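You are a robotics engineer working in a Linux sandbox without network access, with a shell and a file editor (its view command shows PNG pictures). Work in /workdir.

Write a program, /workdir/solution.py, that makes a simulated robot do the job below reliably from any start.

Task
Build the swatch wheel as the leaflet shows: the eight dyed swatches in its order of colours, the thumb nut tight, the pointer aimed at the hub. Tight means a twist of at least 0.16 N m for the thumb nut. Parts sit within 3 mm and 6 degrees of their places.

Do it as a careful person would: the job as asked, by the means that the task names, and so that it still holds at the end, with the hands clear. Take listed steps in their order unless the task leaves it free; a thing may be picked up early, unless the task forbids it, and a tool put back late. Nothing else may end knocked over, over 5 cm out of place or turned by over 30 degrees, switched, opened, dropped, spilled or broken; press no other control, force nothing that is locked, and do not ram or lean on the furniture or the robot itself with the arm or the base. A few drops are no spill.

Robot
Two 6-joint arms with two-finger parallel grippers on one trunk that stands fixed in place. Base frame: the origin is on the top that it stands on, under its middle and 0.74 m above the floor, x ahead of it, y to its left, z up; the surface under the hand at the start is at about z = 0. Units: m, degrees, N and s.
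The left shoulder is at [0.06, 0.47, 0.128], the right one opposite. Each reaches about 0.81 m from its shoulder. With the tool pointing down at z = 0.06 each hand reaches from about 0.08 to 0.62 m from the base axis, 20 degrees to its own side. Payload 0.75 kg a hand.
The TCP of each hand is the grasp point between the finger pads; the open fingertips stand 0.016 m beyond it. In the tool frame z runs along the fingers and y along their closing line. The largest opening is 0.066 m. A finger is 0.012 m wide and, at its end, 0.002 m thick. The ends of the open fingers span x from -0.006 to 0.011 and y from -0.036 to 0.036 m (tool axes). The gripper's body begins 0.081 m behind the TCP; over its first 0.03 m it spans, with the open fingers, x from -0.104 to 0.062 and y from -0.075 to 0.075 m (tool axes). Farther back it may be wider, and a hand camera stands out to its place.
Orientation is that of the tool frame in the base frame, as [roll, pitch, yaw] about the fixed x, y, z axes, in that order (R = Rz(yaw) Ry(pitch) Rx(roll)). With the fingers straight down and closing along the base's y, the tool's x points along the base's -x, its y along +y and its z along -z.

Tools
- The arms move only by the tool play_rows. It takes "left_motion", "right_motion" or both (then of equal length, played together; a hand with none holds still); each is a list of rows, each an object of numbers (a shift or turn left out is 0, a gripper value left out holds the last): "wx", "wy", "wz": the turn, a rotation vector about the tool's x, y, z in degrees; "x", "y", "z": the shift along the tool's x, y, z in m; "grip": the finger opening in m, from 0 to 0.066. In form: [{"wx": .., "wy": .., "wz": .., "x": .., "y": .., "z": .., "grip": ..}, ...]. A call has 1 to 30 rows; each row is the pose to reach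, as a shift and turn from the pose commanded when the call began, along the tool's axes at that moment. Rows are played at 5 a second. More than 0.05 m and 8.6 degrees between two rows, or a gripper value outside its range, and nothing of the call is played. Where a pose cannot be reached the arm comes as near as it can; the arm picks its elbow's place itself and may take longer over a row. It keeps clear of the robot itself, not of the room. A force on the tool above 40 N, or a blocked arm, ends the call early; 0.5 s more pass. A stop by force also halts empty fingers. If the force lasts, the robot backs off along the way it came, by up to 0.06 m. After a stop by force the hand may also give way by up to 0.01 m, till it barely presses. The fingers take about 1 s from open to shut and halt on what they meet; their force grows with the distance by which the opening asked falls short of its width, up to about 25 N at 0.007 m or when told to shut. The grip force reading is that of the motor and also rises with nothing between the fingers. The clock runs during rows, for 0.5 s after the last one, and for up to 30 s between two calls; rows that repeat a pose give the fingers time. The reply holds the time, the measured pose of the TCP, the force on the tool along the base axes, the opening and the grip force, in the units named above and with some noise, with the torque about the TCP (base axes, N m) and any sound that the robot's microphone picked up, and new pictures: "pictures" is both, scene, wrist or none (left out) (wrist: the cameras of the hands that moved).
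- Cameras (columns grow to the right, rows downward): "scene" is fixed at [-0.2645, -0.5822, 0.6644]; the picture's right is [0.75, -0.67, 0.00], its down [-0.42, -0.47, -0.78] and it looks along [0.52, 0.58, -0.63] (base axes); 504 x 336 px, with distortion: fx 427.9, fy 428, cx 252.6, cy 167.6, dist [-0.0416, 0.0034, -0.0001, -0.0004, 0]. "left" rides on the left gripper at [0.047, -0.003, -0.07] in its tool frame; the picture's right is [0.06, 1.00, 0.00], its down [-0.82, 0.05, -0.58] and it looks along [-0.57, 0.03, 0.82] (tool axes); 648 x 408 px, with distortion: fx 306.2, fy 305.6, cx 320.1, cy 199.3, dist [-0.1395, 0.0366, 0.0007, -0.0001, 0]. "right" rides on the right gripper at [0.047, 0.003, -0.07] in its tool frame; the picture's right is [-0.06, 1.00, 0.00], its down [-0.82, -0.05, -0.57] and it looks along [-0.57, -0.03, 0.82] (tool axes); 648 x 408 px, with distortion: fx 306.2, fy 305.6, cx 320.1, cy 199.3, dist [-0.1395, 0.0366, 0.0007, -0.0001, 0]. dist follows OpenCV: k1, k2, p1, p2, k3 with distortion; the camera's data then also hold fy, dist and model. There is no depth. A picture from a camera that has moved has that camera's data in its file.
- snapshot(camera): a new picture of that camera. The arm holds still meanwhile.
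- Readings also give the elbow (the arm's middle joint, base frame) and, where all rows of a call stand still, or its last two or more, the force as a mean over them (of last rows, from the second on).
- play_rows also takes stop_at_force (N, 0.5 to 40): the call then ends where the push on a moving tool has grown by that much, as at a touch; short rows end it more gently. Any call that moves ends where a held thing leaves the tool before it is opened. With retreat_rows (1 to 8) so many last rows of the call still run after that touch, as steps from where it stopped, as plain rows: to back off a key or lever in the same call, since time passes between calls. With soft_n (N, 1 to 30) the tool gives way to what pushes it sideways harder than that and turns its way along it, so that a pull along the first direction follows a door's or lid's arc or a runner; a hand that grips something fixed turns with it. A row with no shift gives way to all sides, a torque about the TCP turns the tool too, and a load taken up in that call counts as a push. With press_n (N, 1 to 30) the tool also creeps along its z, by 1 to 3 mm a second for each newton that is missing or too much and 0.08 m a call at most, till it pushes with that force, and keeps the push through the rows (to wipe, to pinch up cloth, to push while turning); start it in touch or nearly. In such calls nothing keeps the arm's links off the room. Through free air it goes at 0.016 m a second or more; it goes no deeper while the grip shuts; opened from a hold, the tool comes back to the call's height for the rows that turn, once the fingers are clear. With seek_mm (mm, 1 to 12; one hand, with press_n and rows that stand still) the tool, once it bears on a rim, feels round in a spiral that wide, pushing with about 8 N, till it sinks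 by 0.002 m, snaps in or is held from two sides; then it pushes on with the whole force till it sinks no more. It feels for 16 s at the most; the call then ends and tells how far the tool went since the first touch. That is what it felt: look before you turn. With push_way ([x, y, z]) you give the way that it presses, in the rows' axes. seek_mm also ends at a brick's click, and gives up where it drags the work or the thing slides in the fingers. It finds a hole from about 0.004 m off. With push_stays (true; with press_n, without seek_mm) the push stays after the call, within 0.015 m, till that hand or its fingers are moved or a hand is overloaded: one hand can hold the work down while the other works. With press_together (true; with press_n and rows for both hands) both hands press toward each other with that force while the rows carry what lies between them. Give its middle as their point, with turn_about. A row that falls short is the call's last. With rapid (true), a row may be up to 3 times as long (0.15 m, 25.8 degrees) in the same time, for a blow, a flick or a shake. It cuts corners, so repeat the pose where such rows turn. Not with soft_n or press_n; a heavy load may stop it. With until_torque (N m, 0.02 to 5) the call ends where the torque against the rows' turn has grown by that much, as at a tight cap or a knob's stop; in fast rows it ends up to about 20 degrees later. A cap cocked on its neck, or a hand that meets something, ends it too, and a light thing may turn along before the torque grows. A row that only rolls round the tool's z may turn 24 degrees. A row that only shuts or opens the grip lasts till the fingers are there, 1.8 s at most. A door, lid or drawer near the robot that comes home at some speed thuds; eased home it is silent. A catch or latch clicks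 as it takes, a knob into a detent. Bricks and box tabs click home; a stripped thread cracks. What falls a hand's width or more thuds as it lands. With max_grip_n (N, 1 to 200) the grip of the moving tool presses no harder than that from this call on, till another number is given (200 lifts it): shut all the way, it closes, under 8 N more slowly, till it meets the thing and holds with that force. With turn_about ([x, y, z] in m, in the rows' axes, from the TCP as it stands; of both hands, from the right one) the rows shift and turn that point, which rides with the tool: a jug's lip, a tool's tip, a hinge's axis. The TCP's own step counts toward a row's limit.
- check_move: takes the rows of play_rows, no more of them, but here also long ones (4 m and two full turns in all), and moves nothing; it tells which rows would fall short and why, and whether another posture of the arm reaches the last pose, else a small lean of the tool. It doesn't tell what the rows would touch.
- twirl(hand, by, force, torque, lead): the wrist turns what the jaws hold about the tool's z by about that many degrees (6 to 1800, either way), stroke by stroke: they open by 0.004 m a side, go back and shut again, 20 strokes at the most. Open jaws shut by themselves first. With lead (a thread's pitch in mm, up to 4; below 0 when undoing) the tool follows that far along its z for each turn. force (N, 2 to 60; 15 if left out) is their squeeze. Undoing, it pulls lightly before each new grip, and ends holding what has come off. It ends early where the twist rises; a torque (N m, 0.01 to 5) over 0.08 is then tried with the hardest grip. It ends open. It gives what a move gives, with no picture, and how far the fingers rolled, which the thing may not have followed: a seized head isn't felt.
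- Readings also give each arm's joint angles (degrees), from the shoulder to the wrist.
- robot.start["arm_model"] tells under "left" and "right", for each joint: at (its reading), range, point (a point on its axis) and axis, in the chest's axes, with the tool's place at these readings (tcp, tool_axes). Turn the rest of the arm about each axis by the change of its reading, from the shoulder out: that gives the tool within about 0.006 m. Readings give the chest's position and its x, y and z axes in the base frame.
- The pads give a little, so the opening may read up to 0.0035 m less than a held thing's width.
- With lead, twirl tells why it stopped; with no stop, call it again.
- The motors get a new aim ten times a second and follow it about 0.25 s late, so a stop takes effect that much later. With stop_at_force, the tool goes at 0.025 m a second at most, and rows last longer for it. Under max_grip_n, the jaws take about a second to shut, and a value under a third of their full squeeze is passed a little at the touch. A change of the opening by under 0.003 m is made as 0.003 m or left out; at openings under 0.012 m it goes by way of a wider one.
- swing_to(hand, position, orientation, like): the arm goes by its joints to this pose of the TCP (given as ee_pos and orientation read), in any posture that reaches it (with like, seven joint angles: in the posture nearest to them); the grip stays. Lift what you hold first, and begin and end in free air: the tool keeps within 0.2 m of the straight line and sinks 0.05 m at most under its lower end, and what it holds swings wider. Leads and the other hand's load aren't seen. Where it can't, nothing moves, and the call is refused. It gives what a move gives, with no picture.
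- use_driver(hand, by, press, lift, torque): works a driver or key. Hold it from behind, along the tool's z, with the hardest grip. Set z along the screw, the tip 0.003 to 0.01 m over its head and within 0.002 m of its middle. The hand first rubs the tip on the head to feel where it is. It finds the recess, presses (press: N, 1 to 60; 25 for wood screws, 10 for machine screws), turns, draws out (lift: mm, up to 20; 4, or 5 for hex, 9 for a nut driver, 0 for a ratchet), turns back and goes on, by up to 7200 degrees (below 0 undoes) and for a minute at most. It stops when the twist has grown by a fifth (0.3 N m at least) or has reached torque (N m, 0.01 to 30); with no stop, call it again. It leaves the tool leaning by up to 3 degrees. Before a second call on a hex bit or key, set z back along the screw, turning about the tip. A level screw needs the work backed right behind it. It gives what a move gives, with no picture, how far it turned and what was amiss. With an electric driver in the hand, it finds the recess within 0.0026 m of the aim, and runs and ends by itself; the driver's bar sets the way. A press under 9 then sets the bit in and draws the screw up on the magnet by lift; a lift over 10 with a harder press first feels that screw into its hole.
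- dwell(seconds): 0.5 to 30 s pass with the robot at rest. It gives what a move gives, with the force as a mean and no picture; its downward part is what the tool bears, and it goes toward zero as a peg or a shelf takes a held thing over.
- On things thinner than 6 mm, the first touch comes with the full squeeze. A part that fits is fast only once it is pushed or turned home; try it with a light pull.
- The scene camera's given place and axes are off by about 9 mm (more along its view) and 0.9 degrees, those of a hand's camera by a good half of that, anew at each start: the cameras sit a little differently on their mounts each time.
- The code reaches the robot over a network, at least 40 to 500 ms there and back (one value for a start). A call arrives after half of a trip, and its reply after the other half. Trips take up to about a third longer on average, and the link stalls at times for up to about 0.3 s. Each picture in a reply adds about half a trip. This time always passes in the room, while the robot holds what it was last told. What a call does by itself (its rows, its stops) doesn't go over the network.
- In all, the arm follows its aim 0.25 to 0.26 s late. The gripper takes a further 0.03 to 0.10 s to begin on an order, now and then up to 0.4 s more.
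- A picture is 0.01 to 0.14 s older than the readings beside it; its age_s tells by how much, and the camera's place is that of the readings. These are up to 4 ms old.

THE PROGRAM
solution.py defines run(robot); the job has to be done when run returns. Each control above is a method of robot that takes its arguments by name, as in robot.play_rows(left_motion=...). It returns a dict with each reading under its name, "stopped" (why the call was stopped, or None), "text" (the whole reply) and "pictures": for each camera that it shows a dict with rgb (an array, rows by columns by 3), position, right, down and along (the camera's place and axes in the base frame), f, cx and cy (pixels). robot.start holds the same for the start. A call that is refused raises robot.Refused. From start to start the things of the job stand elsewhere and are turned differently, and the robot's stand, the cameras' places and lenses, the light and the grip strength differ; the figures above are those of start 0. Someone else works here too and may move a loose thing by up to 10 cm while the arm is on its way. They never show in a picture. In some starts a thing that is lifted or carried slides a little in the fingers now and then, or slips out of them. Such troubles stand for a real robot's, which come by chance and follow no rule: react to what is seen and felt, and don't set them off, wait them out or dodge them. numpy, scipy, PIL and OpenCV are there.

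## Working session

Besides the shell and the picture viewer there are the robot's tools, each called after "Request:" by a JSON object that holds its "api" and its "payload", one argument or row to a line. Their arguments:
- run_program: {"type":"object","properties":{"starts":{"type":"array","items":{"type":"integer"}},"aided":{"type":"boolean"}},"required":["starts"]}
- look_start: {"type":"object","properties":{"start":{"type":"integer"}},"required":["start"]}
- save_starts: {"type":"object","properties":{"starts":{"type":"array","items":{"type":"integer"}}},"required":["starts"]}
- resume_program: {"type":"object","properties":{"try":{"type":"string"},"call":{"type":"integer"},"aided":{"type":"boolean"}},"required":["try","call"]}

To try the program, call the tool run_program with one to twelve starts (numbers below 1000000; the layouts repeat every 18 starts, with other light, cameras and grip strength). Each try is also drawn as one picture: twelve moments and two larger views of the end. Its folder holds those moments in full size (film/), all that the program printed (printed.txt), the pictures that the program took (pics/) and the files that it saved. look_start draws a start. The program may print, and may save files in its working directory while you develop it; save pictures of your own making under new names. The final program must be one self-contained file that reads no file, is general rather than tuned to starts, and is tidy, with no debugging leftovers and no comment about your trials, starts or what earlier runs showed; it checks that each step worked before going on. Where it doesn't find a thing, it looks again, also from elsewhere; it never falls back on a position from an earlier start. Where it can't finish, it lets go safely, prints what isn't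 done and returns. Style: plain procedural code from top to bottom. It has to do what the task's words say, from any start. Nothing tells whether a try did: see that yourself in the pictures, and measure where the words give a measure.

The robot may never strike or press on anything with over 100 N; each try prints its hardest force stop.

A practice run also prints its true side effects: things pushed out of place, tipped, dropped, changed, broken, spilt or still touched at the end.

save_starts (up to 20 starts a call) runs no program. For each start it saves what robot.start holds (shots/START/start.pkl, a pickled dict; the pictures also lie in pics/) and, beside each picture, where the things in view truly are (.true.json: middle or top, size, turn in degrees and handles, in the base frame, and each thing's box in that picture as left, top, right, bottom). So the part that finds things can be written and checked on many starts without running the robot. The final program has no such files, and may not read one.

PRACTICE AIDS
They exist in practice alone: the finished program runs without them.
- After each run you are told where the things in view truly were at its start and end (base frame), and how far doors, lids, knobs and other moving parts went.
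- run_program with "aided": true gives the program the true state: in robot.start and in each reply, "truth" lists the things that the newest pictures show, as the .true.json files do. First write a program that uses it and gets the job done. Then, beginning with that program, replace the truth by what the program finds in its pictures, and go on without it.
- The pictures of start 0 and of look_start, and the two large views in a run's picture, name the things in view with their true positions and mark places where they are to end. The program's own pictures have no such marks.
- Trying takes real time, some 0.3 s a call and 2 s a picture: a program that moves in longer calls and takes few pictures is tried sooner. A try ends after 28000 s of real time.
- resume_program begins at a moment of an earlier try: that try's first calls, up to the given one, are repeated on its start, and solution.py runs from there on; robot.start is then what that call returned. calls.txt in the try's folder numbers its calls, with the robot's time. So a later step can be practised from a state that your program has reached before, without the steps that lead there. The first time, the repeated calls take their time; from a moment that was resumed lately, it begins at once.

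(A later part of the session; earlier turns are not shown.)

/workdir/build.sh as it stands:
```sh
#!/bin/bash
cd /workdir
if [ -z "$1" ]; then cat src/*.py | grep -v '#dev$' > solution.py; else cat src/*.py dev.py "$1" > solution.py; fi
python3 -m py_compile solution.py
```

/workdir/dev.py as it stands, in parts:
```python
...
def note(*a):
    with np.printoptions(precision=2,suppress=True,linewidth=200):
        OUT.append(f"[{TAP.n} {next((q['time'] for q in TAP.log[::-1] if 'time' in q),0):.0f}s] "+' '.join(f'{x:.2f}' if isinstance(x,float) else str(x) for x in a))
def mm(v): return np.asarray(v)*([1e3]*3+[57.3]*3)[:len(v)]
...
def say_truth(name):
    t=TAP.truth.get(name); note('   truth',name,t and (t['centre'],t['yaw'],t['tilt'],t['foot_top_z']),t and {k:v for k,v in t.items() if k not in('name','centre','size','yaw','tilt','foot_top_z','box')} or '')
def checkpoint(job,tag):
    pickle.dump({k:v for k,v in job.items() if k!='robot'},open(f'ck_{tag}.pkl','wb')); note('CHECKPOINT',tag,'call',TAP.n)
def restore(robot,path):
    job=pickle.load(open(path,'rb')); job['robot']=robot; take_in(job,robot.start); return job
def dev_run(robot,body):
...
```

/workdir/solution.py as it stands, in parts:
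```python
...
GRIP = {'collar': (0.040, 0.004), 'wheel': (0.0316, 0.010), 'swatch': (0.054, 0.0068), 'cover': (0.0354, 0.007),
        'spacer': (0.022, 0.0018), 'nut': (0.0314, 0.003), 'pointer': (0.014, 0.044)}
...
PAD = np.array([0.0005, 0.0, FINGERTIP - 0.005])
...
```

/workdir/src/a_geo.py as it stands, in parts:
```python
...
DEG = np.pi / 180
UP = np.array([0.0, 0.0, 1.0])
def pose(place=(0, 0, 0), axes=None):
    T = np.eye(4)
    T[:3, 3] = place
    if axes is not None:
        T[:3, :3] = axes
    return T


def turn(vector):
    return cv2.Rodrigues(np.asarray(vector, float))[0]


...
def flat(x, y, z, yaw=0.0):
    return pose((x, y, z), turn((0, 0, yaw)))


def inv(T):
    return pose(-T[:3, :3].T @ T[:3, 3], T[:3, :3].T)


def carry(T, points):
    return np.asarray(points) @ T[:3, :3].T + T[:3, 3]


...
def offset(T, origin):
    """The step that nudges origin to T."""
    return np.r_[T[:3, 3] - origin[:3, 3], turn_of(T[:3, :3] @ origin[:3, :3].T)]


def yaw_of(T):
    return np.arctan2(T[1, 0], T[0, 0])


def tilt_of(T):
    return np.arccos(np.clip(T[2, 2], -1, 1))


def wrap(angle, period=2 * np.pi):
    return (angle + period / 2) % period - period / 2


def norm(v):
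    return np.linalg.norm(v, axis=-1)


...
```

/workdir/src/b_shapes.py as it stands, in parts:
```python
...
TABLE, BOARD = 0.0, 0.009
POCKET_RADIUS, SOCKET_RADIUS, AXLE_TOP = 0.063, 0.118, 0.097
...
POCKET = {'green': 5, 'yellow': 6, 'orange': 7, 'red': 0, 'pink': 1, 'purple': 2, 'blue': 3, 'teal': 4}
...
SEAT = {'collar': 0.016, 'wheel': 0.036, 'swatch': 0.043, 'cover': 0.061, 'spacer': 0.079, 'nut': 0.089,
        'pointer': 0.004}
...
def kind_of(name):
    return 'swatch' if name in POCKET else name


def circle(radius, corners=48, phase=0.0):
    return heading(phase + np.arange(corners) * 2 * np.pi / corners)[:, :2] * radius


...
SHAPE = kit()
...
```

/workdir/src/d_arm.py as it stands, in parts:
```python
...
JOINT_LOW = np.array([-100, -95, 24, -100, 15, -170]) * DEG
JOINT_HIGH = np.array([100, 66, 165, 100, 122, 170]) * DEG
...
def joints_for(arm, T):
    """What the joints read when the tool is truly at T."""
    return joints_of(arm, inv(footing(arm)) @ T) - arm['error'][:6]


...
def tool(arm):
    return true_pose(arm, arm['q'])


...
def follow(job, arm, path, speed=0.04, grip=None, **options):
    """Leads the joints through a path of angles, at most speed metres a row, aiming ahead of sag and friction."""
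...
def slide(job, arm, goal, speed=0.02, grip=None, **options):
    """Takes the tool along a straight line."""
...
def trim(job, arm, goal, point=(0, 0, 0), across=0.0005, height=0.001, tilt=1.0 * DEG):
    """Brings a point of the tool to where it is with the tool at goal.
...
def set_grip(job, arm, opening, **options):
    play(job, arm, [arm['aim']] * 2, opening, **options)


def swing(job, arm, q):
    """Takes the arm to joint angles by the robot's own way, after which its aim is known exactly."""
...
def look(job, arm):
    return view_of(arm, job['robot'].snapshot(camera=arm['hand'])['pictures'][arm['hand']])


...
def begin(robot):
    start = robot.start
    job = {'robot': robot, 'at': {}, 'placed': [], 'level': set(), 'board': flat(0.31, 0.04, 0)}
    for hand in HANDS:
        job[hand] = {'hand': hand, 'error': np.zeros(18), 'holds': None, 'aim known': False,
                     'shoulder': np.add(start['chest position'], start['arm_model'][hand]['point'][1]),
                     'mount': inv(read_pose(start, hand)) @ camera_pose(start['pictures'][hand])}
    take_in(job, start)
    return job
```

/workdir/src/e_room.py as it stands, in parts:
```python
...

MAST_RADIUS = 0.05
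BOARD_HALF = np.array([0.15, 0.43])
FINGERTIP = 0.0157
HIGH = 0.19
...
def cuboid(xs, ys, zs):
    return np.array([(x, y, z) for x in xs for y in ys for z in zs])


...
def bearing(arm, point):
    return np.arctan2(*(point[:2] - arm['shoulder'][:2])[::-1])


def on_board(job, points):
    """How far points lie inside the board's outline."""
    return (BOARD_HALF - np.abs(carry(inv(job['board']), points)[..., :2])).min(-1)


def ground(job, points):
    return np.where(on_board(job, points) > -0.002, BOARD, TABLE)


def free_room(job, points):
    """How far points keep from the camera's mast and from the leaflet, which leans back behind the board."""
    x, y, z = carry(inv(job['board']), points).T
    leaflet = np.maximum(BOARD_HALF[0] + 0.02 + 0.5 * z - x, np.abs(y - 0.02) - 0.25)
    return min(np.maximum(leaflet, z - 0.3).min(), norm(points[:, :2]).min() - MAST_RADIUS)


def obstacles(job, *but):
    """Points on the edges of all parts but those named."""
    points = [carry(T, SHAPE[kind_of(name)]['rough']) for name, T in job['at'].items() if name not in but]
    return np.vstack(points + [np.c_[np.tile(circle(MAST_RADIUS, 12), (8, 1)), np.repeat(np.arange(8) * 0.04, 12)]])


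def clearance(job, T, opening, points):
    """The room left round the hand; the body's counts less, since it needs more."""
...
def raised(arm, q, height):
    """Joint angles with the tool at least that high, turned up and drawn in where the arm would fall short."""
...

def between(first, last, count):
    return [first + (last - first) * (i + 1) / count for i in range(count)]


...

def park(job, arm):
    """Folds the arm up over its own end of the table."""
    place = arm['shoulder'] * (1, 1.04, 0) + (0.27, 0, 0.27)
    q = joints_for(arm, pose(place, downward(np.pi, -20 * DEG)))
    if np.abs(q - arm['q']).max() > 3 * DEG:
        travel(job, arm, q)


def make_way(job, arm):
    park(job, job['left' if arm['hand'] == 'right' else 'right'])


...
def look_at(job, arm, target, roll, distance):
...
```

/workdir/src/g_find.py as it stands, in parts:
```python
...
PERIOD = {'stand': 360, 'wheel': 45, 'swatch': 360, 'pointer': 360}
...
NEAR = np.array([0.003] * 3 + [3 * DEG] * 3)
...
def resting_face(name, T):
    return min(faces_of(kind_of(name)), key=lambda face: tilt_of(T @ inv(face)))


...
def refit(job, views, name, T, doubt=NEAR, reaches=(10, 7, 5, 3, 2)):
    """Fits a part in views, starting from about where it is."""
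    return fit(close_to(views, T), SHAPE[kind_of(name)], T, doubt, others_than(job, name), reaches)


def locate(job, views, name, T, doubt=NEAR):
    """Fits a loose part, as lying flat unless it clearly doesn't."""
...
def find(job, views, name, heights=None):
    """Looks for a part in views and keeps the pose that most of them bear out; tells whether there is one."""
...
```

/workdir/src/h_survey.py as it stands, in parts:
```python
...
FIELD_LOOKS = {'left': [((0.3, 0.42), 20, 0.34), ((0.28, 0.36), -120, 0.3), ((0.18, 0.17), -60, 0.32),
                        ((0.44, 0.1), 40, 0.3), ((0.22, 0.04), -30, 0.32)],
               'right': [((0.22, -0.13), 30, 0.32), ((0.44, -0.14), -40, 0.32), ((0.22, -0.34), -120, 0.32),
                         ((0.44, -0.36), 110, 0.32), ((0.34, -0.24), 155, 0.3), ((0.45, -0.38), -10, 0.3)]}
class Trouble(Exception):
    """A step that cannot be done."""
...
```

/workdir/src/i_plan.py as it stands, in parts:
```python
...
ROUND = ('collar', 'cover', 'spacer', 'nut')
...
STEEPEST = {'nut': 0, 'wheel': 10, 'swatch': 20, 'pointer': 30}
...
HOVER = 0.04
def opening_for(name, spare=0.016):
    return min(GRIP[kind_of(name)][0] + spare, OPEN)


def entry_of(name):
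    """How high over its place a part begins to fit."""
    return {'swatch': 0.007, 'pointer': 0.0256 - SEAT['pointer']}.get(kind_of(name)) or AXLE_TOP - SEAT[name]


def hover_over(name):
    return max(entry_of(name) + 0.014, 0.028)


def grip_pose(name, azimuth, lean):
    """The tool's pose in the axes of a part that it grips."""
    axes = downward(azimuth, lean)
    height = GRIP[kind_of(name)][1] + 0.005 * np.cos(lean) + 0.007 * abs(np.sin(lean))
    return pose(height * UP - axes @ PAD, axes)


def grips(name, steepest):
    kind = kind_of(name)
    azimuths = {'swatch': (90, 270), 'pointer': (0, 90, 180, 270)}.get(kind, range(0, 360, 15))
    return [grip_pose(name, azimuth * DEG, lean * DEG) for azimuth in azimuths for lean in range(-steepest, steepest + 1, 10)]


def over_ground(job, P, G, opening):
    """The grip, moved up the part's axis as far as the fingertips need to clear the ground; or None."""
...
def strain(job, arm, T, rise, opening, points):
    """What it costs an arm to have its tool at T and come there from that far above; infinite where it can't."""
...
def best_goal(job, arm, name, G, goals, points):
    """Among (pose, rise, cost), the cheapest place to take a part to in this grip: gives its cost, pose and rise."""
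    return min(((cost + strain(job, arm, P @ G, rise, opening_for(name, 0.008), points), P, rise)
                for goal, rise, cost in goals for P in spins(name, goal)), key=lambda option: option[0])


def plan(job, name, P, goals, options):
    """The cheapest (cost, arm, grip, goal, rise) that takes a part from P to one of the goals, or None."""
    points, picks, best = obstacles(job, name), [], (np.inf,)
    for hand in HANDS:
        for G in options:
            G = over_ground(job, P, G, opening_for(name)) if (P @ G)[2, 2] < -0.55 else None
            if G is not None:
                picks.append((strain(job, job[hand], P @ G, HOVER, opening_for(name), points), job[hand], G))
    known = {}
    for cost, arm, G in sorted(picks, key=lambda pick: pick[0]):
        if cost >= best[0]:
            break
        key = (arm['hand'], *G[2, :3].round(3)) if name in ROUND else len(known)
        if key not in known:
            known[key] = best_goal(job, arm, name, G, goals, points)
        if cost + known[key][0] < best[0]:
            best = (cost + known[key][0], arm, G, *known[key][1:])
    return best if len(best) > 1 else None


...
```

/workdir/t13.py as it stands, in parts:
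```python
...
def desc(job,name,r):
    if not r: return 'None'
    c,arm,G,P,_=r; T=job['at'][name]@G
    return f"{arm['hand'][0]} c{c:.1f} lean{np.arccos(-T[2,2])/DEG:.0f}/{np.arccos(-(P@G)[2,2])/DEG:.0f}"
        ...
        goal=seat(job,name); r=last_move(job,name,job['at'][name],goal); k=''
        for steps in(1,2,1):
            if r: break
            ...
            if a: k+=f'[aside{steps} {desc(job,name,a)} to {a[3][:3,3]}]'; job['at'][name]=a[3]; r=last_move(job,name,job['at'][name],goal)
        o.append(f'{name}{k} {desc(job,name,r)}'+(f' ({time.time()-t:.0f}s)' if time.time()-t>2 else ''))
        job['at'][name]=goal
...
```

View /workdir/tmp/a.png

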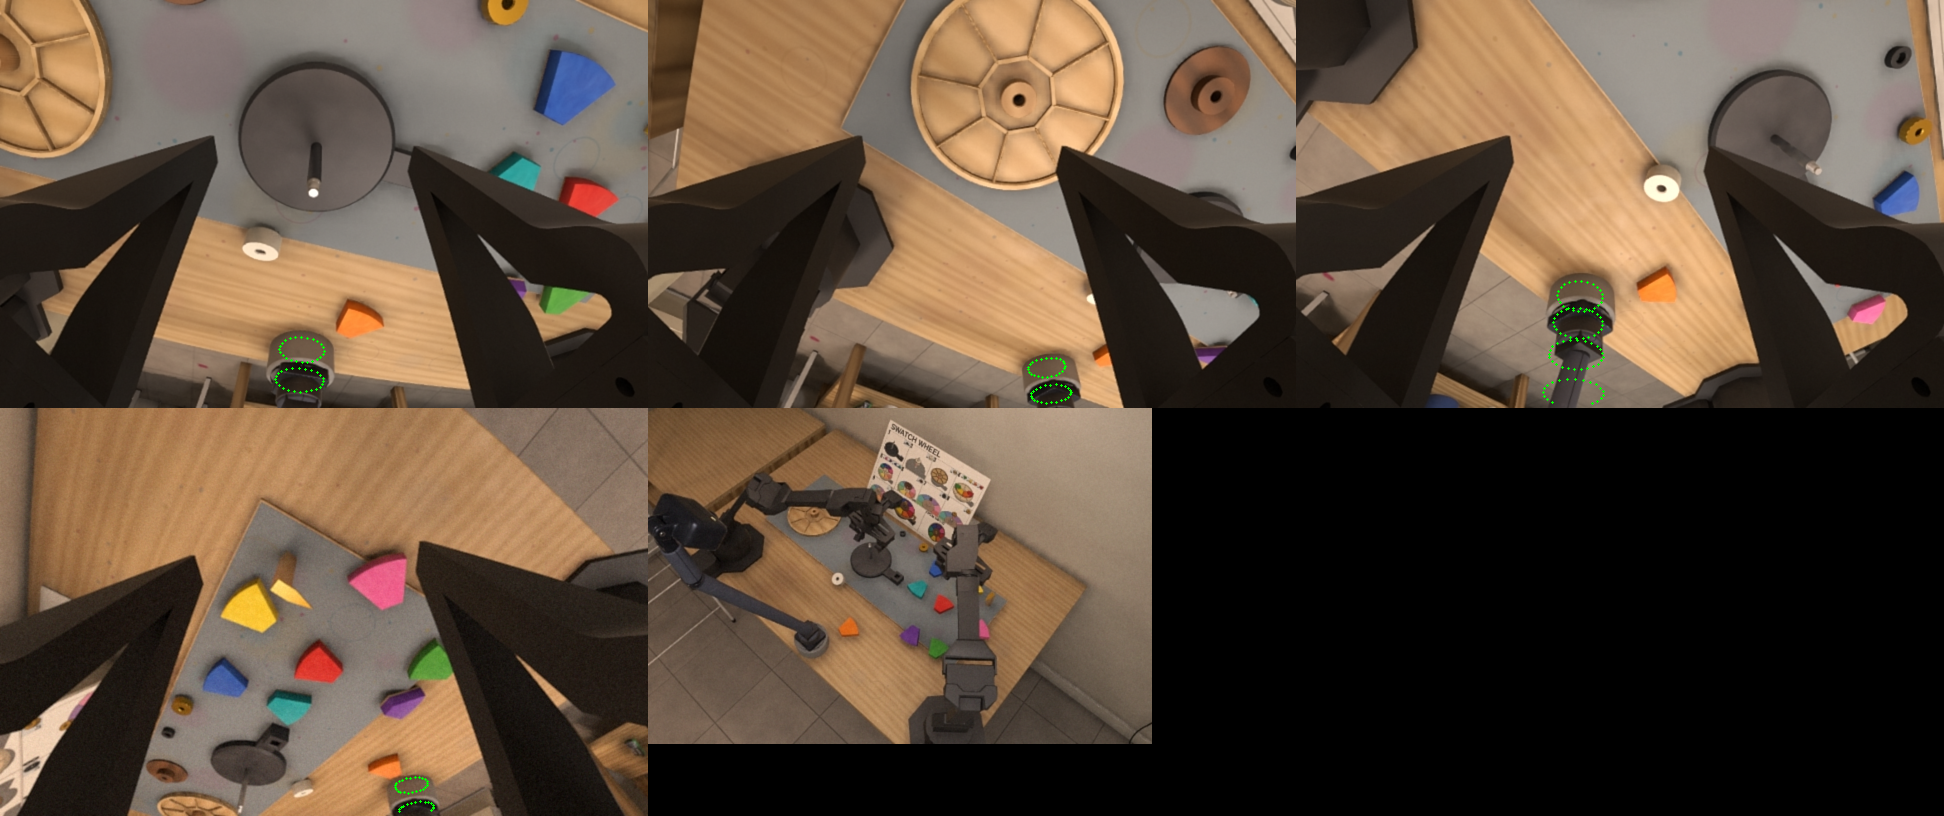

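```bash
cd /workdir && python3 - <<'E'
def sub(p,a,b):
    s=open(p).read(); assert a in s,(p,a); open(p,'w').write(s.replace(a,b))
p='src/e_room.py'
sub(p,"MAST_RADIUS = 0.05\n","MAST = np.array([(*p, z) for z in np.arange(0, 0.3, 0.02) for p in circle(np.interp(z, (0.04, 0.06, 0.12), (0.05, 0.036, 0.022)), 12)])\n")
sub(p,"norm(points[:, :2]).min() - MAST_RADIUS)","norm(points[:, :2]).min() - 0.022)")
sub(p,"np.vstack(points + [np.c_[np.tile(circle(MAST_RADIUS, 12), (8, 1)), np.repeat(np.arange(8) * 0.04, 12)]])","np.vstack(points + [MAST])")
p='src/i_plan.py'; s=open(p).read()
a=s.index("def plan(")
s=s[:a]+'''def picks(job, name, P, options):
    """The ways to grip a part at P, as (cost, arm, grip), the cheapest first."""
    points, opening = obstacles(job, name), opening_for(name)
    options = [over_ground(job, P, G, opening) for G in options if (P @ G)[2, 2] < -0.55]
    ways = [(strain(job, job[hand], P @ G, HOVER, opening, points), job[hand], G)
            for hand in HANDS for G in options if G is not None]
    return sorted((way for way in ways if way[0] < np.inf), key=lambda way: way[0])


def plan(job, name, ways, goals):
    """The cheapest move (cost, arm, grip, goal) from one of the ways to grip a part to one of the goals, or None."""
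    points, known, best = obstacles(job, name), {}, (np.inf,)
    for cost, arm, G in ways:
        if cost >= best[0] or not goals:
            break
        key = (arm['hand'], *G[2, :3].round(3)) if name in ROUND else len(known)
        if key not in known:
            known[key] = best_goal(job, arm, name, G, goals, points)
        if cost + known[key][0] < best[0]:
            best = (cost + known[key][0], arm, G, known[key][1])
    return best if len(best) > 1 else None


def last_move(job, name, P, goal):
    """The move that takes a part from P into its place."""
    options = grips(name, STEEPEST.get(kind_of(name), 40))
    if name == 'pointer':
        options = [G for G in options if abs(G[1, 1]) > 0.9]
    return plan(job, name, picks(job, name, P, options), [(goal, hover_over(name), 0)])


def free_spots(job, name):
    """Level spots with room to set a part down, the nearest to it first."""
    radius = SHAPE[kind_of(name)]['radius']
    spots, points = cuboid(np.arange(0.16, 0.47, 0.02), np.arange(-0.4, 0.41, 0.02), (0,)), obstacles(job, name)
    room = np.array([norm((points - spot)[:, :2]).min() for spot in spots])
    room = np.minimum(room, norm((spots - job['at']['stand'][:3, 3])[:, :2]) - SHAPE['wheel']['radius'])
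    spots = spots[(room > radius + (0.04 if name == 'pointer' else 0.022)) & (np.abs(on_board(job, spots)) > radius + 0.01)]
    chosen = []
    for spot in spots[np.argsort(norm(spots - job['at'][name][:3, 3]))]:
        if all(norm(spot - other) > 0.05 for other in chosen):
            chosen.append(spot)
    return [spot + ground(job, spot) * UP for spot in chosen]


def move_aside(job, name, face, options, onward):
    """The move that sets a part down on a face, at a spot from which onward(pose) knows a cheap way on."""
    ways, goals = picks(job, name, job['at'][name], options), []
    for spot in free_spots(job, name) * bool(ways):
        poses = [flat(*spot, yaw * DEG) @ face for yaw in range(0, PERIOD.get(kind_of(name), 1), 30)]
        move = plan(job, name, ways, [(P, HOVER, then[0]) for P in poses for then in [onward(P)] if then])
        goals += [move] * bool(move)
        if len(goals) == 4:
            break
    return min(goals, key=lambda move: move[0], default=None)


def staging_move(job, name, goal):
    """For a part that can't go straight into its place, the move that brings it nearer to that."""
    move = move_aside(job, name, np.eye(4), grips(name, 50), lambda P: last_move(job, name, P, goal))
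    if move or name != 'pointer':
        return move
    return move_aside(job, name, resting_face(name, job['at'][name]), grips(name, 110),
                      lambda P: next(iter(picks(job, name, P, grips(name, 50))), None))


'''
s=s.replace('''gives its cost, pose and rise."""
    return min(((cost + strain(job, arm, P @ G, rise, opening_for(name, 0.008), points), P, rise)''','''gives its cost and pose."""
    return min(((cost + strain(job, arm, P @ G, rise, opening_for(name, 0.008), points), P)''')
open(p,'w').write(s)
s=open('t13.py').read()
a=s.index("        for steps in(1,2,1)"); b=s.index("        o.append(f'{name}{k}")
s=s[:a]+'''        for steps in(1,2):
            if r: break
            a=staging_move(job,name,goal)
            if a: k+=f'[aside {desc(job,name,a)} to {a[3][:3,3]}]'; job['at'][name]=a[3]; r=last_move(job,name,job['at'][name],goal)
'''+s[b:]
s=s.replace("c,arm,G,P,_=r","c,arm,G,P=r").replace("        o.append(f'{name}{k}","        if k or not r or r[0]>3: o.append(f'{name}{k}")
open('t13.py','w').write(s)
E
(OMP_NUM_THREADS=1 timeout 500 python3 t13.py 0 3 6 10 14 16 > tmp/a.txt 2>&1 & OMP_NUM_THREADS=1 timeout 500 python3 t13.py 1 4 7 11 15 > tmp/b.txt 2>&1; wait); cat tmp/a.txt tmp/b.txt
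```

```text
0 TURN; TURN; spacer r c4.6 lean20/20
3 TURN; blue r c5.4 lean20/20; TURN; spacer l c3.3 lean10/10; nut[aside r c10.3 lean30/30 to [ 0.18 -0.02  0.  ]] l c0.5 lean0/0 (2s); pointer[aside r c19.0 lean40/50 to [ 0.4  -0.32  0.01]] r c0.3 lean0/0
6 TURN; nut[aside r c1.0 lean0/0 to [ 0.22 -0.08  0.01]] l c0.5 lean0/0; pointer[aside r c22.8 lean40/50 to [ 0.28 -0.12  0.01]] l c4.0 lean20/20 (5s)
10 TURN; pointer[aside r c19.2 lean40/50 to [ 0.4  -0.3   0.01]] r c0.3 lean0/0
14 TURN; purple r c3.8 lean22/0; TURN; nut[aside r c2.2 lean10/10 to [ 0.28 -0.06  0.01]] l c0.6 lean0/0
16 TURN; TURN; spacer r c5.1 lean20/20; nut[aside r c2.2 lean10/10 to [ 0.28 -0.06  0.01]] l c0.7 lean0/0; pointer[aside r c19.1 lean40/50 to [ 0.44 -0.32  0.01]] r c0.3 lean0/0
1 TURN
4 TURN; TURN
7 TURN; TURN; spacer r c5.0 lean20/20; nut[aside r c2.9 lean10/10 to [0.16 0.   0.  ]] l c0.5 lean0/0 (3s); pointer[aside r c7.5 lean0/0 to [ 0.44 -0.28  0.02]][aside r c18.8 lean40/50 to [ 0.38 -0.3   0.01]] r c0.3 lean0/0
11 TURN; purple r c3.6 lean21/0; TURN; blue r c5.4 lean20/20; nut[aside r c4.7 lean20/20 to [ 0.28 -0.06  0.01]] l c0.6 lean0/0
15 TURN; nut None; pointer[aside r c19.0 lean40/50 to [ 0.46 -0.36  0.01]] r c0.3 lean0/0
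```

```bash
cd /workdir && python3 - <<'E'
p='src/e_room.py'; s=open(p).read()
a=s.index("def between("); b=s.index("def park(")
s=s[:a]+'''def route(arm, q, height, rolling):
    """Joint angles that lead up to a height and across to above q, the wrist rolling over that stretch of the way."""
    first, last = raised(arm, arm['q'], height), raised(arm, q, height)
    path = []
    for done in np.linspace(0, 1, 3 + int(np.abs(last - first).max() / 0.14)):
        path.append(raised(arm, first + (last - first) * np.r_[[done] * 5, np.interp(done, rolling, (0, 1))], height))
    return path


def room_along(job, arm, path):
    name, held = arm['holds'] or (None, None)
    points, room = obstacles(job, name), 1.0
    for T in (true_pose(arm, q) for q in path):
        room = min(room, clearance(job, T, arm['gap'], points))
        if name:
            corners = carry(T @ held, SHAPE[kind_of(name)]['corners'])
            middle = corners.mean(0)
            aside = norm((points - middle)[:, :2]) - norm((corners - middle)[:, :2]).max()
            room = min(room, np.maximum(aside, corners[:, 2].min() - points[:, 2]).min())
    return room


def travel(job, arm, q, grip=None):
    """Takes the tool up, across and down to where the joints have these angles; a part is carried low."""
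    if not arm['aim known']:
        swing(job, arm, raised(arm, np.clip(arm['q'], JOINT_LOW, JOINT_HIGH), tool(arm)[2, 3] + 0.02))
    best, room = None, -1
    for height in (0.09, 0.11, 0.13, 0.15, 0.17) * bool(arm['holds']) + (HIGH, HIGH + 0.04):
        for rolling in ((0, 1), (0.5, 1), (0, 0.5), (0.35, 0.65)) * (room < 0.02):
            path = route(arm, q, height, rolling)
            gain = min(room_along(job, arm, path), 0.02) - room
            if gain > 0.002:
                best, room = path, room + gain
            if room >= 0.018:
                return follow(job, arm, best + [q], 0.04, grip)
    note('  tight travel', room)  #dev
    return follow(job, arm, best + [q], 0.04, grip)


'''+s[b:]
s=s.replace("((0, 1), (0.5, 1), (0, 0.5), (0.35, 0.65)) * (room < 0.02)","((0, 1), (0.5, 1), (0, 0.5), (0.35, 0.65))")
open(p,'w').write(s)
p='src/d_arm.py'; s=open(p).read()
s=s.replace("'placed': [], ","'placed': [], 'last seen': {}, ")
open(p,'w').write(s)
E
cat > src/j_hand.py <<'E'
# ---------------------------------------------------------------- keeping track of the parts

IN_HAND = np.array([0.003] * 3 + [5 * DEG] * 3)
ON_AXLE = np.array([0.003, 0.003, 0.0004, 0.4 * DEG, 0.4 * DEG, 8 * DEG])


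def good(found, count=20):
    return found['share'] > 0.5 and found['count'] > count


def seat(job, name):
    """Where a part belongs."""
    if name in POCKET:
        pocket = flat(0, 0, 0, POCKET[name] * np.pi / 4) @ flat(POCKET_RADIUS, 0, SEAT['swatch'] - SEAT['wheel'])
        return job['at']['wheel'] @ pocket
    T = job['at']['stand'] @ flat(SOCKET_RADIUS * (name == 'pointer'), 0, SEAT[name])
    return flat(*T[:3, 3], job['wheel yaw'] if name == 'wheel' else yaw_of(T))


def base_of(job):
    return 'wheel' if 'wheel' in job['placed'] else 'stand'


def move_base(job, T):
    """Notes a new pose of the stand, or of the wheel on it, and takes along what is built so far."""
    job['at']['stand'] = flat(*T[:2, 3], BOARD, yaw_of(job['at']['stand'] if base_of(job) == 'wheel' else T))
    if base_of(job) == 'wheel':
        job['at']['wheel'], job['wheel yaw'] = T, yaw_of(T)
    job['at'].update({name: seat(job, name) for name in job['placed'] if name != 'wheel'})


def see_base(job, view):
    """Measures where the stand, or the wheel on it, is; tells whether it is about where it was thought to be."""
    name = base_of(job)
    found = refit(job, [view], name, job['at'][name], ON_AXLE, (14, 10, 7, 5, 3, 2))
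    note('  base', name, found['share'], found['count'], mm(offset(found['pose'], job['at'][name])))  #dev
    if good(found, 80):
        move_base(job, found['pose'])
    return good(found, 80)


def forget(job, name):
    job['last seen'][name] = job['at'].pop(name)[:3, 3]


def see_loose(job, view, name):
    """Measures where a loose part is, or seeks it in the view; tells whether it is about where it was thought to be."""
    before = job['at'][name]
    found = locate(job, [view], name, before)
    note('  loose', name, found['share'], found['count'], mm(offset(found['pose'], before)))  #dev
    if not good(found):
        forget(job, name)
        find(job, [view], name)
        return False
    job['at'][name] = found['pose']
    return norm(offset(found['pose'], before)[:3]) < 0.005 and tilt_of(inv(before) @ found['pose']) < 5 * DEG


def see_held(job, arm, view):
    """Measures how the part lies in the fingers; tells whether it is still there."""
    name, held = arm['holds']
    fits = []
    if arm['gap'] > GRIP[kind_of(name)][0] / 2:
        for shift, swivel in [(0, 0), (0.005, 0), (0, 15), (0, -15), (0.005, 15), (0.005, -15), (0, 30), (0, -30)]:
            guess = view['tool'] @ pose(PAD + shift * UP, turn((0, swivel * DEG, 0))) @ pose(-PAD) @ held
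            fits.append(refit(job, [view], name, guess, IN_HAND, (16, 12, 8, 5, 3, 2)))
            if good(fits[-1]) and fits[-1]['share'] > (0.55 if name == 'wheel' else 0.7):
                break
    found = max(fits, key=merit, default=None)
    if found is None or not good(found):
        note('  NOT HELD', name, arm['gap'], found and found['share'])  #dev
        return False
    note('  held', name, len(fits), found['share'], found['count'], mm(offset(inv(view['tool']) @ found['pose'], held)), 'gap', arm['gap'] * 1e3)  #dev
    arm['holds'], job['at'][name] = (name, inv(view['tool']) @ found['pose']), found['pose']
    return True


def search(job, name):
    """Looks for a part round where it was last seen, then all over the field."""
    last = job['last seen'].get(name, job['board'][:3, 3])[:2]
    field = sorted((spot for hand in HANDS for spot, _, _ in FIELD_LOOKS[hand]), key=lambda spot: norm(spot - last))
    views = []
    for spot, roll in [(last, 0), (last, 110), (last, -110)] + [(spot, roll) for roll in (60, -90) for spot in field]:
        view = look_at(job, job['left' if spot[1] > 0 else 'right'], (*spot, 0.02), roll * DEG, 0.27)
        if view is not None:
            views = [view] + views[:2]
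            if find(job, views, name) or find(job, views, name, BOARD + np.array([0.012, 0.046, 0.062])):
                note('found', name, mm(job['at'][name][:3, 3]), tilt_of(job['at'][name]) / DEG)  #dev
                return
    raise Trouble(f'the {name} is nowhere to be seen')


# ---------------------------------------------------------------- picking and putting

def lower(job, arm, goal, speed=0.004):
    """Takes the tool down to a goal; tells whether it got there or was held up."""
    played = slide(job, arm, goal, speed)
    note('    lower', mm(offset(tool(arm), goal)), np.array(job['reply'][arm['hand'] + '_force']))  #dev
    return played and tool(arm)[2, 3] < goal[2, 3] + 0.003


def rise(job, arm, height):
    slide(job, arm, pose(height * UP) @ tool(arm), 0.012)


def close_in(job, arm, goal):
    """Brings the open fingers down round a part; tells whether they got there."""
    above = pose(0.016 * UP) @ goal
    if lower(job, arm, above, 0.01):
        trim(job, arm, above, PAD, 0.0012, 0.003, 1.5 * DEG)
        if lower(job, arm, pose(0.0005 * UP) @ goal):
            trim(job, arm, goal, PAD, 0.0009, 0.0008, 1.5 * DEG)
            return True
    rise(job, arm, HOVER)
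    return False


def drop_hold(job, arm):
    """Notes that a part has left the fingers."""
    name, arm['holds'] = arm['holds'][0], None
    forget(job, name)


def pick(job, arm, name, G):
    """Takes a part up; tells whether it is in the hand."""
    note('pick', name, arm['hand'], joints_for(arm, job['at'][name] @ G) / DEG)  #dev
    make_way(job, arm)
    if not travel(job, arm, joints_for(arm, pose(HOVER * UP) @ job['at'][name] @ G), opening_for(name)):
        return False
    if not see_loose(job, look(job, arm), name) or not close_in(job, arm, job['at'][name] @ G):
        return False
    set_grip(job, arm, 0)
    if abs(arm['gap'] + 0.001 - GRIP[kind_of(name)][0]) > 0.003:
        note('  wrong gap', arm['gap'])  #dev
        set_grip(job, arm, opening_for(name))
        rise(job, arm, HOVER)
        return False
    arm['holds'] = (name, inv(tool(arm)) @ job['at'][name])
    rise(job, arm, HOVER)
    if see_held(job, arm, look(job, arm)):
        return True
    drop_hold(job, arm)
    return False


def let_go(job, arm, height):
    name = arm['holds'][0]
    set_grip(job, arm, opening_for(name, 0.006 if name in POCKET else 0.012))
    arm['holds'] = None
    rise(job, arm, height)


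def bring_over(job, arm, goal, height):
    """Carries the held part to a height over a goal and looks; gives the view and the goal's spin, or None."""
    name, held = arm['holds']
    cost, P = best_goal(job, arm, name, inv(held), [(goal, height, 0)], obstacles(job, name))
    note('put', name, cost, joints_for(arm, P @ inv(held)) / DEG)  #dev
    arrived = travel(job, arm, joints_for(arm, pose(height * UP) @ P @ inv(held)))
    view = look(job, arm)
    if not see_held(job, arm, view):
        drop_hold(job, arm)
    return (view, inv(goal) @ P) if arrived and arm['holds'] else None


def set_down(job, arm, goal):
    """Sets the held part down at a free spot."""
    name = arm['holds'][0]
    over = bring_over(job, arm, goal, HOVER)
    if over:
        held = arm['holds'][1]
        goal = goal @ over[1] @ inv(held)
        lower(job, arm, pose(0.005 * UP) @ goal, 0.008)
        trim(job, arm, pose(0.005 * UP) @ goal, held[:3, 3], 0.003, 0.0015)
        lower(job, arm, goal, 0.003)
        let_go(job, arm, HOVER)
        see_loose(job, look(job, arm), name)


def seated(job, view, name):
    """Whether a part is seen in its place; if it is seen elsewhere, that is noted."""
    goal = seat(job, name)
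    found = refit(job, [view], name, job['at'][name], NEAR)
    error = offset(found['pose'], goal)
    note('  seated?', name, found['share'], found['count'], mm(error))  #dev
    if not good(found):
        forget(job, name)
        return False
    job['at'][name] = found['pose']
    turned = name in ROUND or name == 'wheel' or abs(error[5]) < 4 * DEG
    return norm(error[:2]) < 0.0025 and abs(error[2]) < 0.002 and tilt_of(found['pose']) < 4 * DEG and turned


def insert(job, arm):
    """Puts the held part in its place; tells whether it sits there."""
    name = arm['holds'][0]
    entry, hover = entry_of(name), hover_over(name)
    for attempt in range(3):
        over = bring_over(job, arm, seat(job, name), hover)
        if not over:
            return False
        see_base(job, over[0])
        held = arm['holds'][1]
        goal = seat(job, name) @ over[1] @ inv(held)
        if name in POCKET:
            trim(job, arm, pose(0.024 * UP) @ goal, held[:3, 3], 0.0012, 0.004)
        lower(job, arm, pose((entry + 0.004) * UP) @ goal)
        trim(job, arm, pose((entry + 0.003) * UP) @ goal, held[:3, 3])
        stages = [height for height in (entry - 0.007, entry - 0.022) if height > 0.005] + [0.0012]
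        if all(lower(job, arm, pose(height * UP) @ goal) for height in stages):
            let_go(job, arm, max(entry + 0.005, HOVER))
            view = look(job, arm)
            see_base(job, view)
            return seated(job, view, name)
        slide(job, arm, pose(hover * UP) @ goal, 0.008)
    return False


def turn_wheel(job, yaw):
    """Turns the wheel by its hub."""
    arm = job['left']
    make_way(job, arm)
    for attempt in range(4):
        by = wrap(yaw - job['wheel yaw'])
        if abs(by) < 2.5 * DEG:
            return
        note('turn wheel', by / DEG)  #dev
        G = grip_pose('wheel', bearing(arm, job['at']['wheel'][:3, 3]) + np.pi - by / 2, 0)
        travel(job, arm, joints_for(arm, flat(*job['at']['wheel'][:3, 3] + 0.06 * UP) @ G), opening_for('wheel', 0.012))
        if see_base(job, look(job, arm)) and close_in(job, arm, flat(*job['at']['wheel'][:3, 3]) @ G):
            set_grip(job, arm, GRIP['wheel'][0] - 0.003)
            before = tool(arm)
            follow(job, arm, [arm['q'] - np.eye(6)[5] * wrap(yaw - job['wheel yaw'])])
            move_base(job, job['at']['wheel'] @ flat(0, 0, 0, yaw_of(tool(arm)) - yaw_of(before)))
            set_grip(job, arm, opening_for('wheel', 0.012))
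            rise(job, arm, 0.06)
            see_base(job, look(job, arm))
    raise Trouble('the wheel does not turn')


E
cat > src/k_job.py <<'E'
# ---------------------------------------------------------------- the job

def handy_yaw(job, name):
    """The wheel's yaw at which the pockets of this swatch and the next two face the right arm."""
    return bearing(job['right'], job['at']['stand'][:3, 3]) + np.pi - (POCKET[name] + 1) * np.pi / 4


def offer_pocket(job, name):
    """Turns the wheel if a swatch is hard to put in as it stands."""
    trial = dict(job, at=dict(job['at']))
    move_base(trial, flat(*job['at']['wheel'][:3, 3], handy_yaw(job, name)))
    now, then = (last_move(each, name, job['at'][name], seat(each, name)) for each in (job, trial))
    if not now or then and now[0] > then[0] + 1:
        turn_wheel(job, handy_yaw(job, name))


def mount(job, name):
    """Brings a part into its place, by way of a free spot where one grip won't do."""
    for attempt in range(9):
        if name not in job['at']:
            search(job, name)
        if name in POCKET:
            offer_pocket(job, name)
        direct = last_move(job, name, job['at'][name], seat(job, name))
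        move = direct or staging_move(job, name, seat(job, name))
        if not move:
            raise Trouble(f'no hand can take the {name}')
        _, arm, G, goal = move
        if not pick(job, arm, name, G):
            continue
        if not direct:
            set_down(job, arm, goal)
        elif insert(job, arm):
            job['placed'].append(name)
            if name == 'wheel':
                T = job['at'][name]
                move_base(job, flat(*T[:3, 3], job['wheel yaw'] + wrap(yaw_of(T) - job['wheel yaw'], np.pi / 4)))
            say_truth(name)  #dev
            checkpoint(job, name)  #dev
            return
        if arm['holds']:
            raise Trouble('stuck with it')
    raise Trouble(f'the {name} would not go into its place')


E
cat > x3.py <<'E'
def body(robot):
    job=restore(robot,'/workdir/runs/009_start0/ck_wheel.pkl'); job['last seen']={}; job['placed']=['collar','wheel']
    job['wheel yaw']=handy_yaw(job,'green'); T=job['at']['wheel']
    move_base(job, flat(*T[:3, 3], job['wheel yaw'] + wrap(yaw_of(T) - job['wheel yaw'], np.pi / 4)))
    for name in POCKET: mount(job,name)
    turn_wheel(job,yaw_of(job['at']['stand'])); checkpoint(job,'turned')
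    for name in ('cover','spacer'): mount(job,name)
def run(robot): dev_run(robot,body)
E
./build.sh x3.py; tail -3 runs/009_start0/calls.txt; ls runs/009_start0
```

```text
133 281.5 s play_rows
134 283.5 s play_rows
135 283.9 s snapshot
calls.txt
ck_collar.pkl
ck_survey.pkl
ck_wheel.pkl
film
film.png
log.pkl
notes.txt
pics
printed.txt
solution.py
```

Request:
{"api": "resume_program", "payload": {
  "try": "009_start0",
  "call": 135,
  "aided": true
}}

```text
start 0: the program ran to its end; ended at 705 s after 220 calls; force stops 0; side effects: none; picture: runs/010_start0/film.png
truly, at the start (base frame, m): wheel stand middle [0.335, 0.038, 0.057], turned -90.0 degrees; bearing collar middle [0.256, 0.263, 0.019], turned 47.0 degrees; ribbed wheel middle [0.356, 0.432, 0.021], turned -107.0 degrees; red swatch middle [0.347, -0.213, 0.018], turned 167.0 degrees; orange swatch middle [0.206, -0.095, 0.016], turned -160.0 degrees; yellow swatch middle [0.45, -0.22, 0.018], turned -15.0 degrees; green swatch middle [0.205, -0.322, 0.016], turned -25.0 degrees; teal swatch middle [0.355, -0.125, 0.018], turned 175.0 degrees; blue swatch middle [0.487, -0.111, 0.018], turned 7.0 degrees; purple swatch middle [0.26, -0.22, 0.018], turned 165.0 degrees; pink swatch middle [0.383, -0.326, 0.018], turned 26.0 degrees; hub cover middle [0.353, 0.227, 0.018], turned -76.0 degrees; hub spacer middle [0.479, -0.031, 0.014], turned -114.0 degrees; pointer post middle [0.489, -0.34, 0.043], turned -38.0 degrees; thumb nut middle [0.454, 0.04, 0.018], turned 5.0 degrees; swatch board middle [0.365, 0.06, 0.005], turned -90.0 degrees
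truly, at the end (base frame, m): wheel stand middle [0.335, 0.038, 0.057], turned -90.0 degrees; ribbed wheel middle [0.335, 0.07, 0.057], turned -157.0 degrees; red swatch middle [0.393, 0.095, 0.06], turned 23.0 degrees; orange swatch middle [0.393, 0.047, 0.06], turned -22.0 degrees; yellow swatch middle [0.361, 0.012, 0.06], turned -67.0 degrees; green swatch middle [0.322, 0.005, 0.072], turned -145.0 degrees; teal swatch middle [0.268, 0.042, 0.064], turned -166.0 degrees; blue swatch middle [0.277, 0.094, 0.06], turned 158.0 degrees; purple swatch middle [0.311, 0.128, 0.06], turned 114.0 degrees; pink swatch middle [0.358, 0.128, 0.06], turned 68.0 degrees; hub cover middle [0.353, 0.227, 0.018], turned -76.0 degrees; hub spacer middle [0.479, -0.031, 0.014], turned -114.0 degrees; pointer post middle [0.489, -0.34, 0.043], turned -38.0 degrees; thumb nut middle [0.454, 0.04, 0.018], turned 5.0 degrees
EXC <run_path>.Trouble: no hand can take the teal
```

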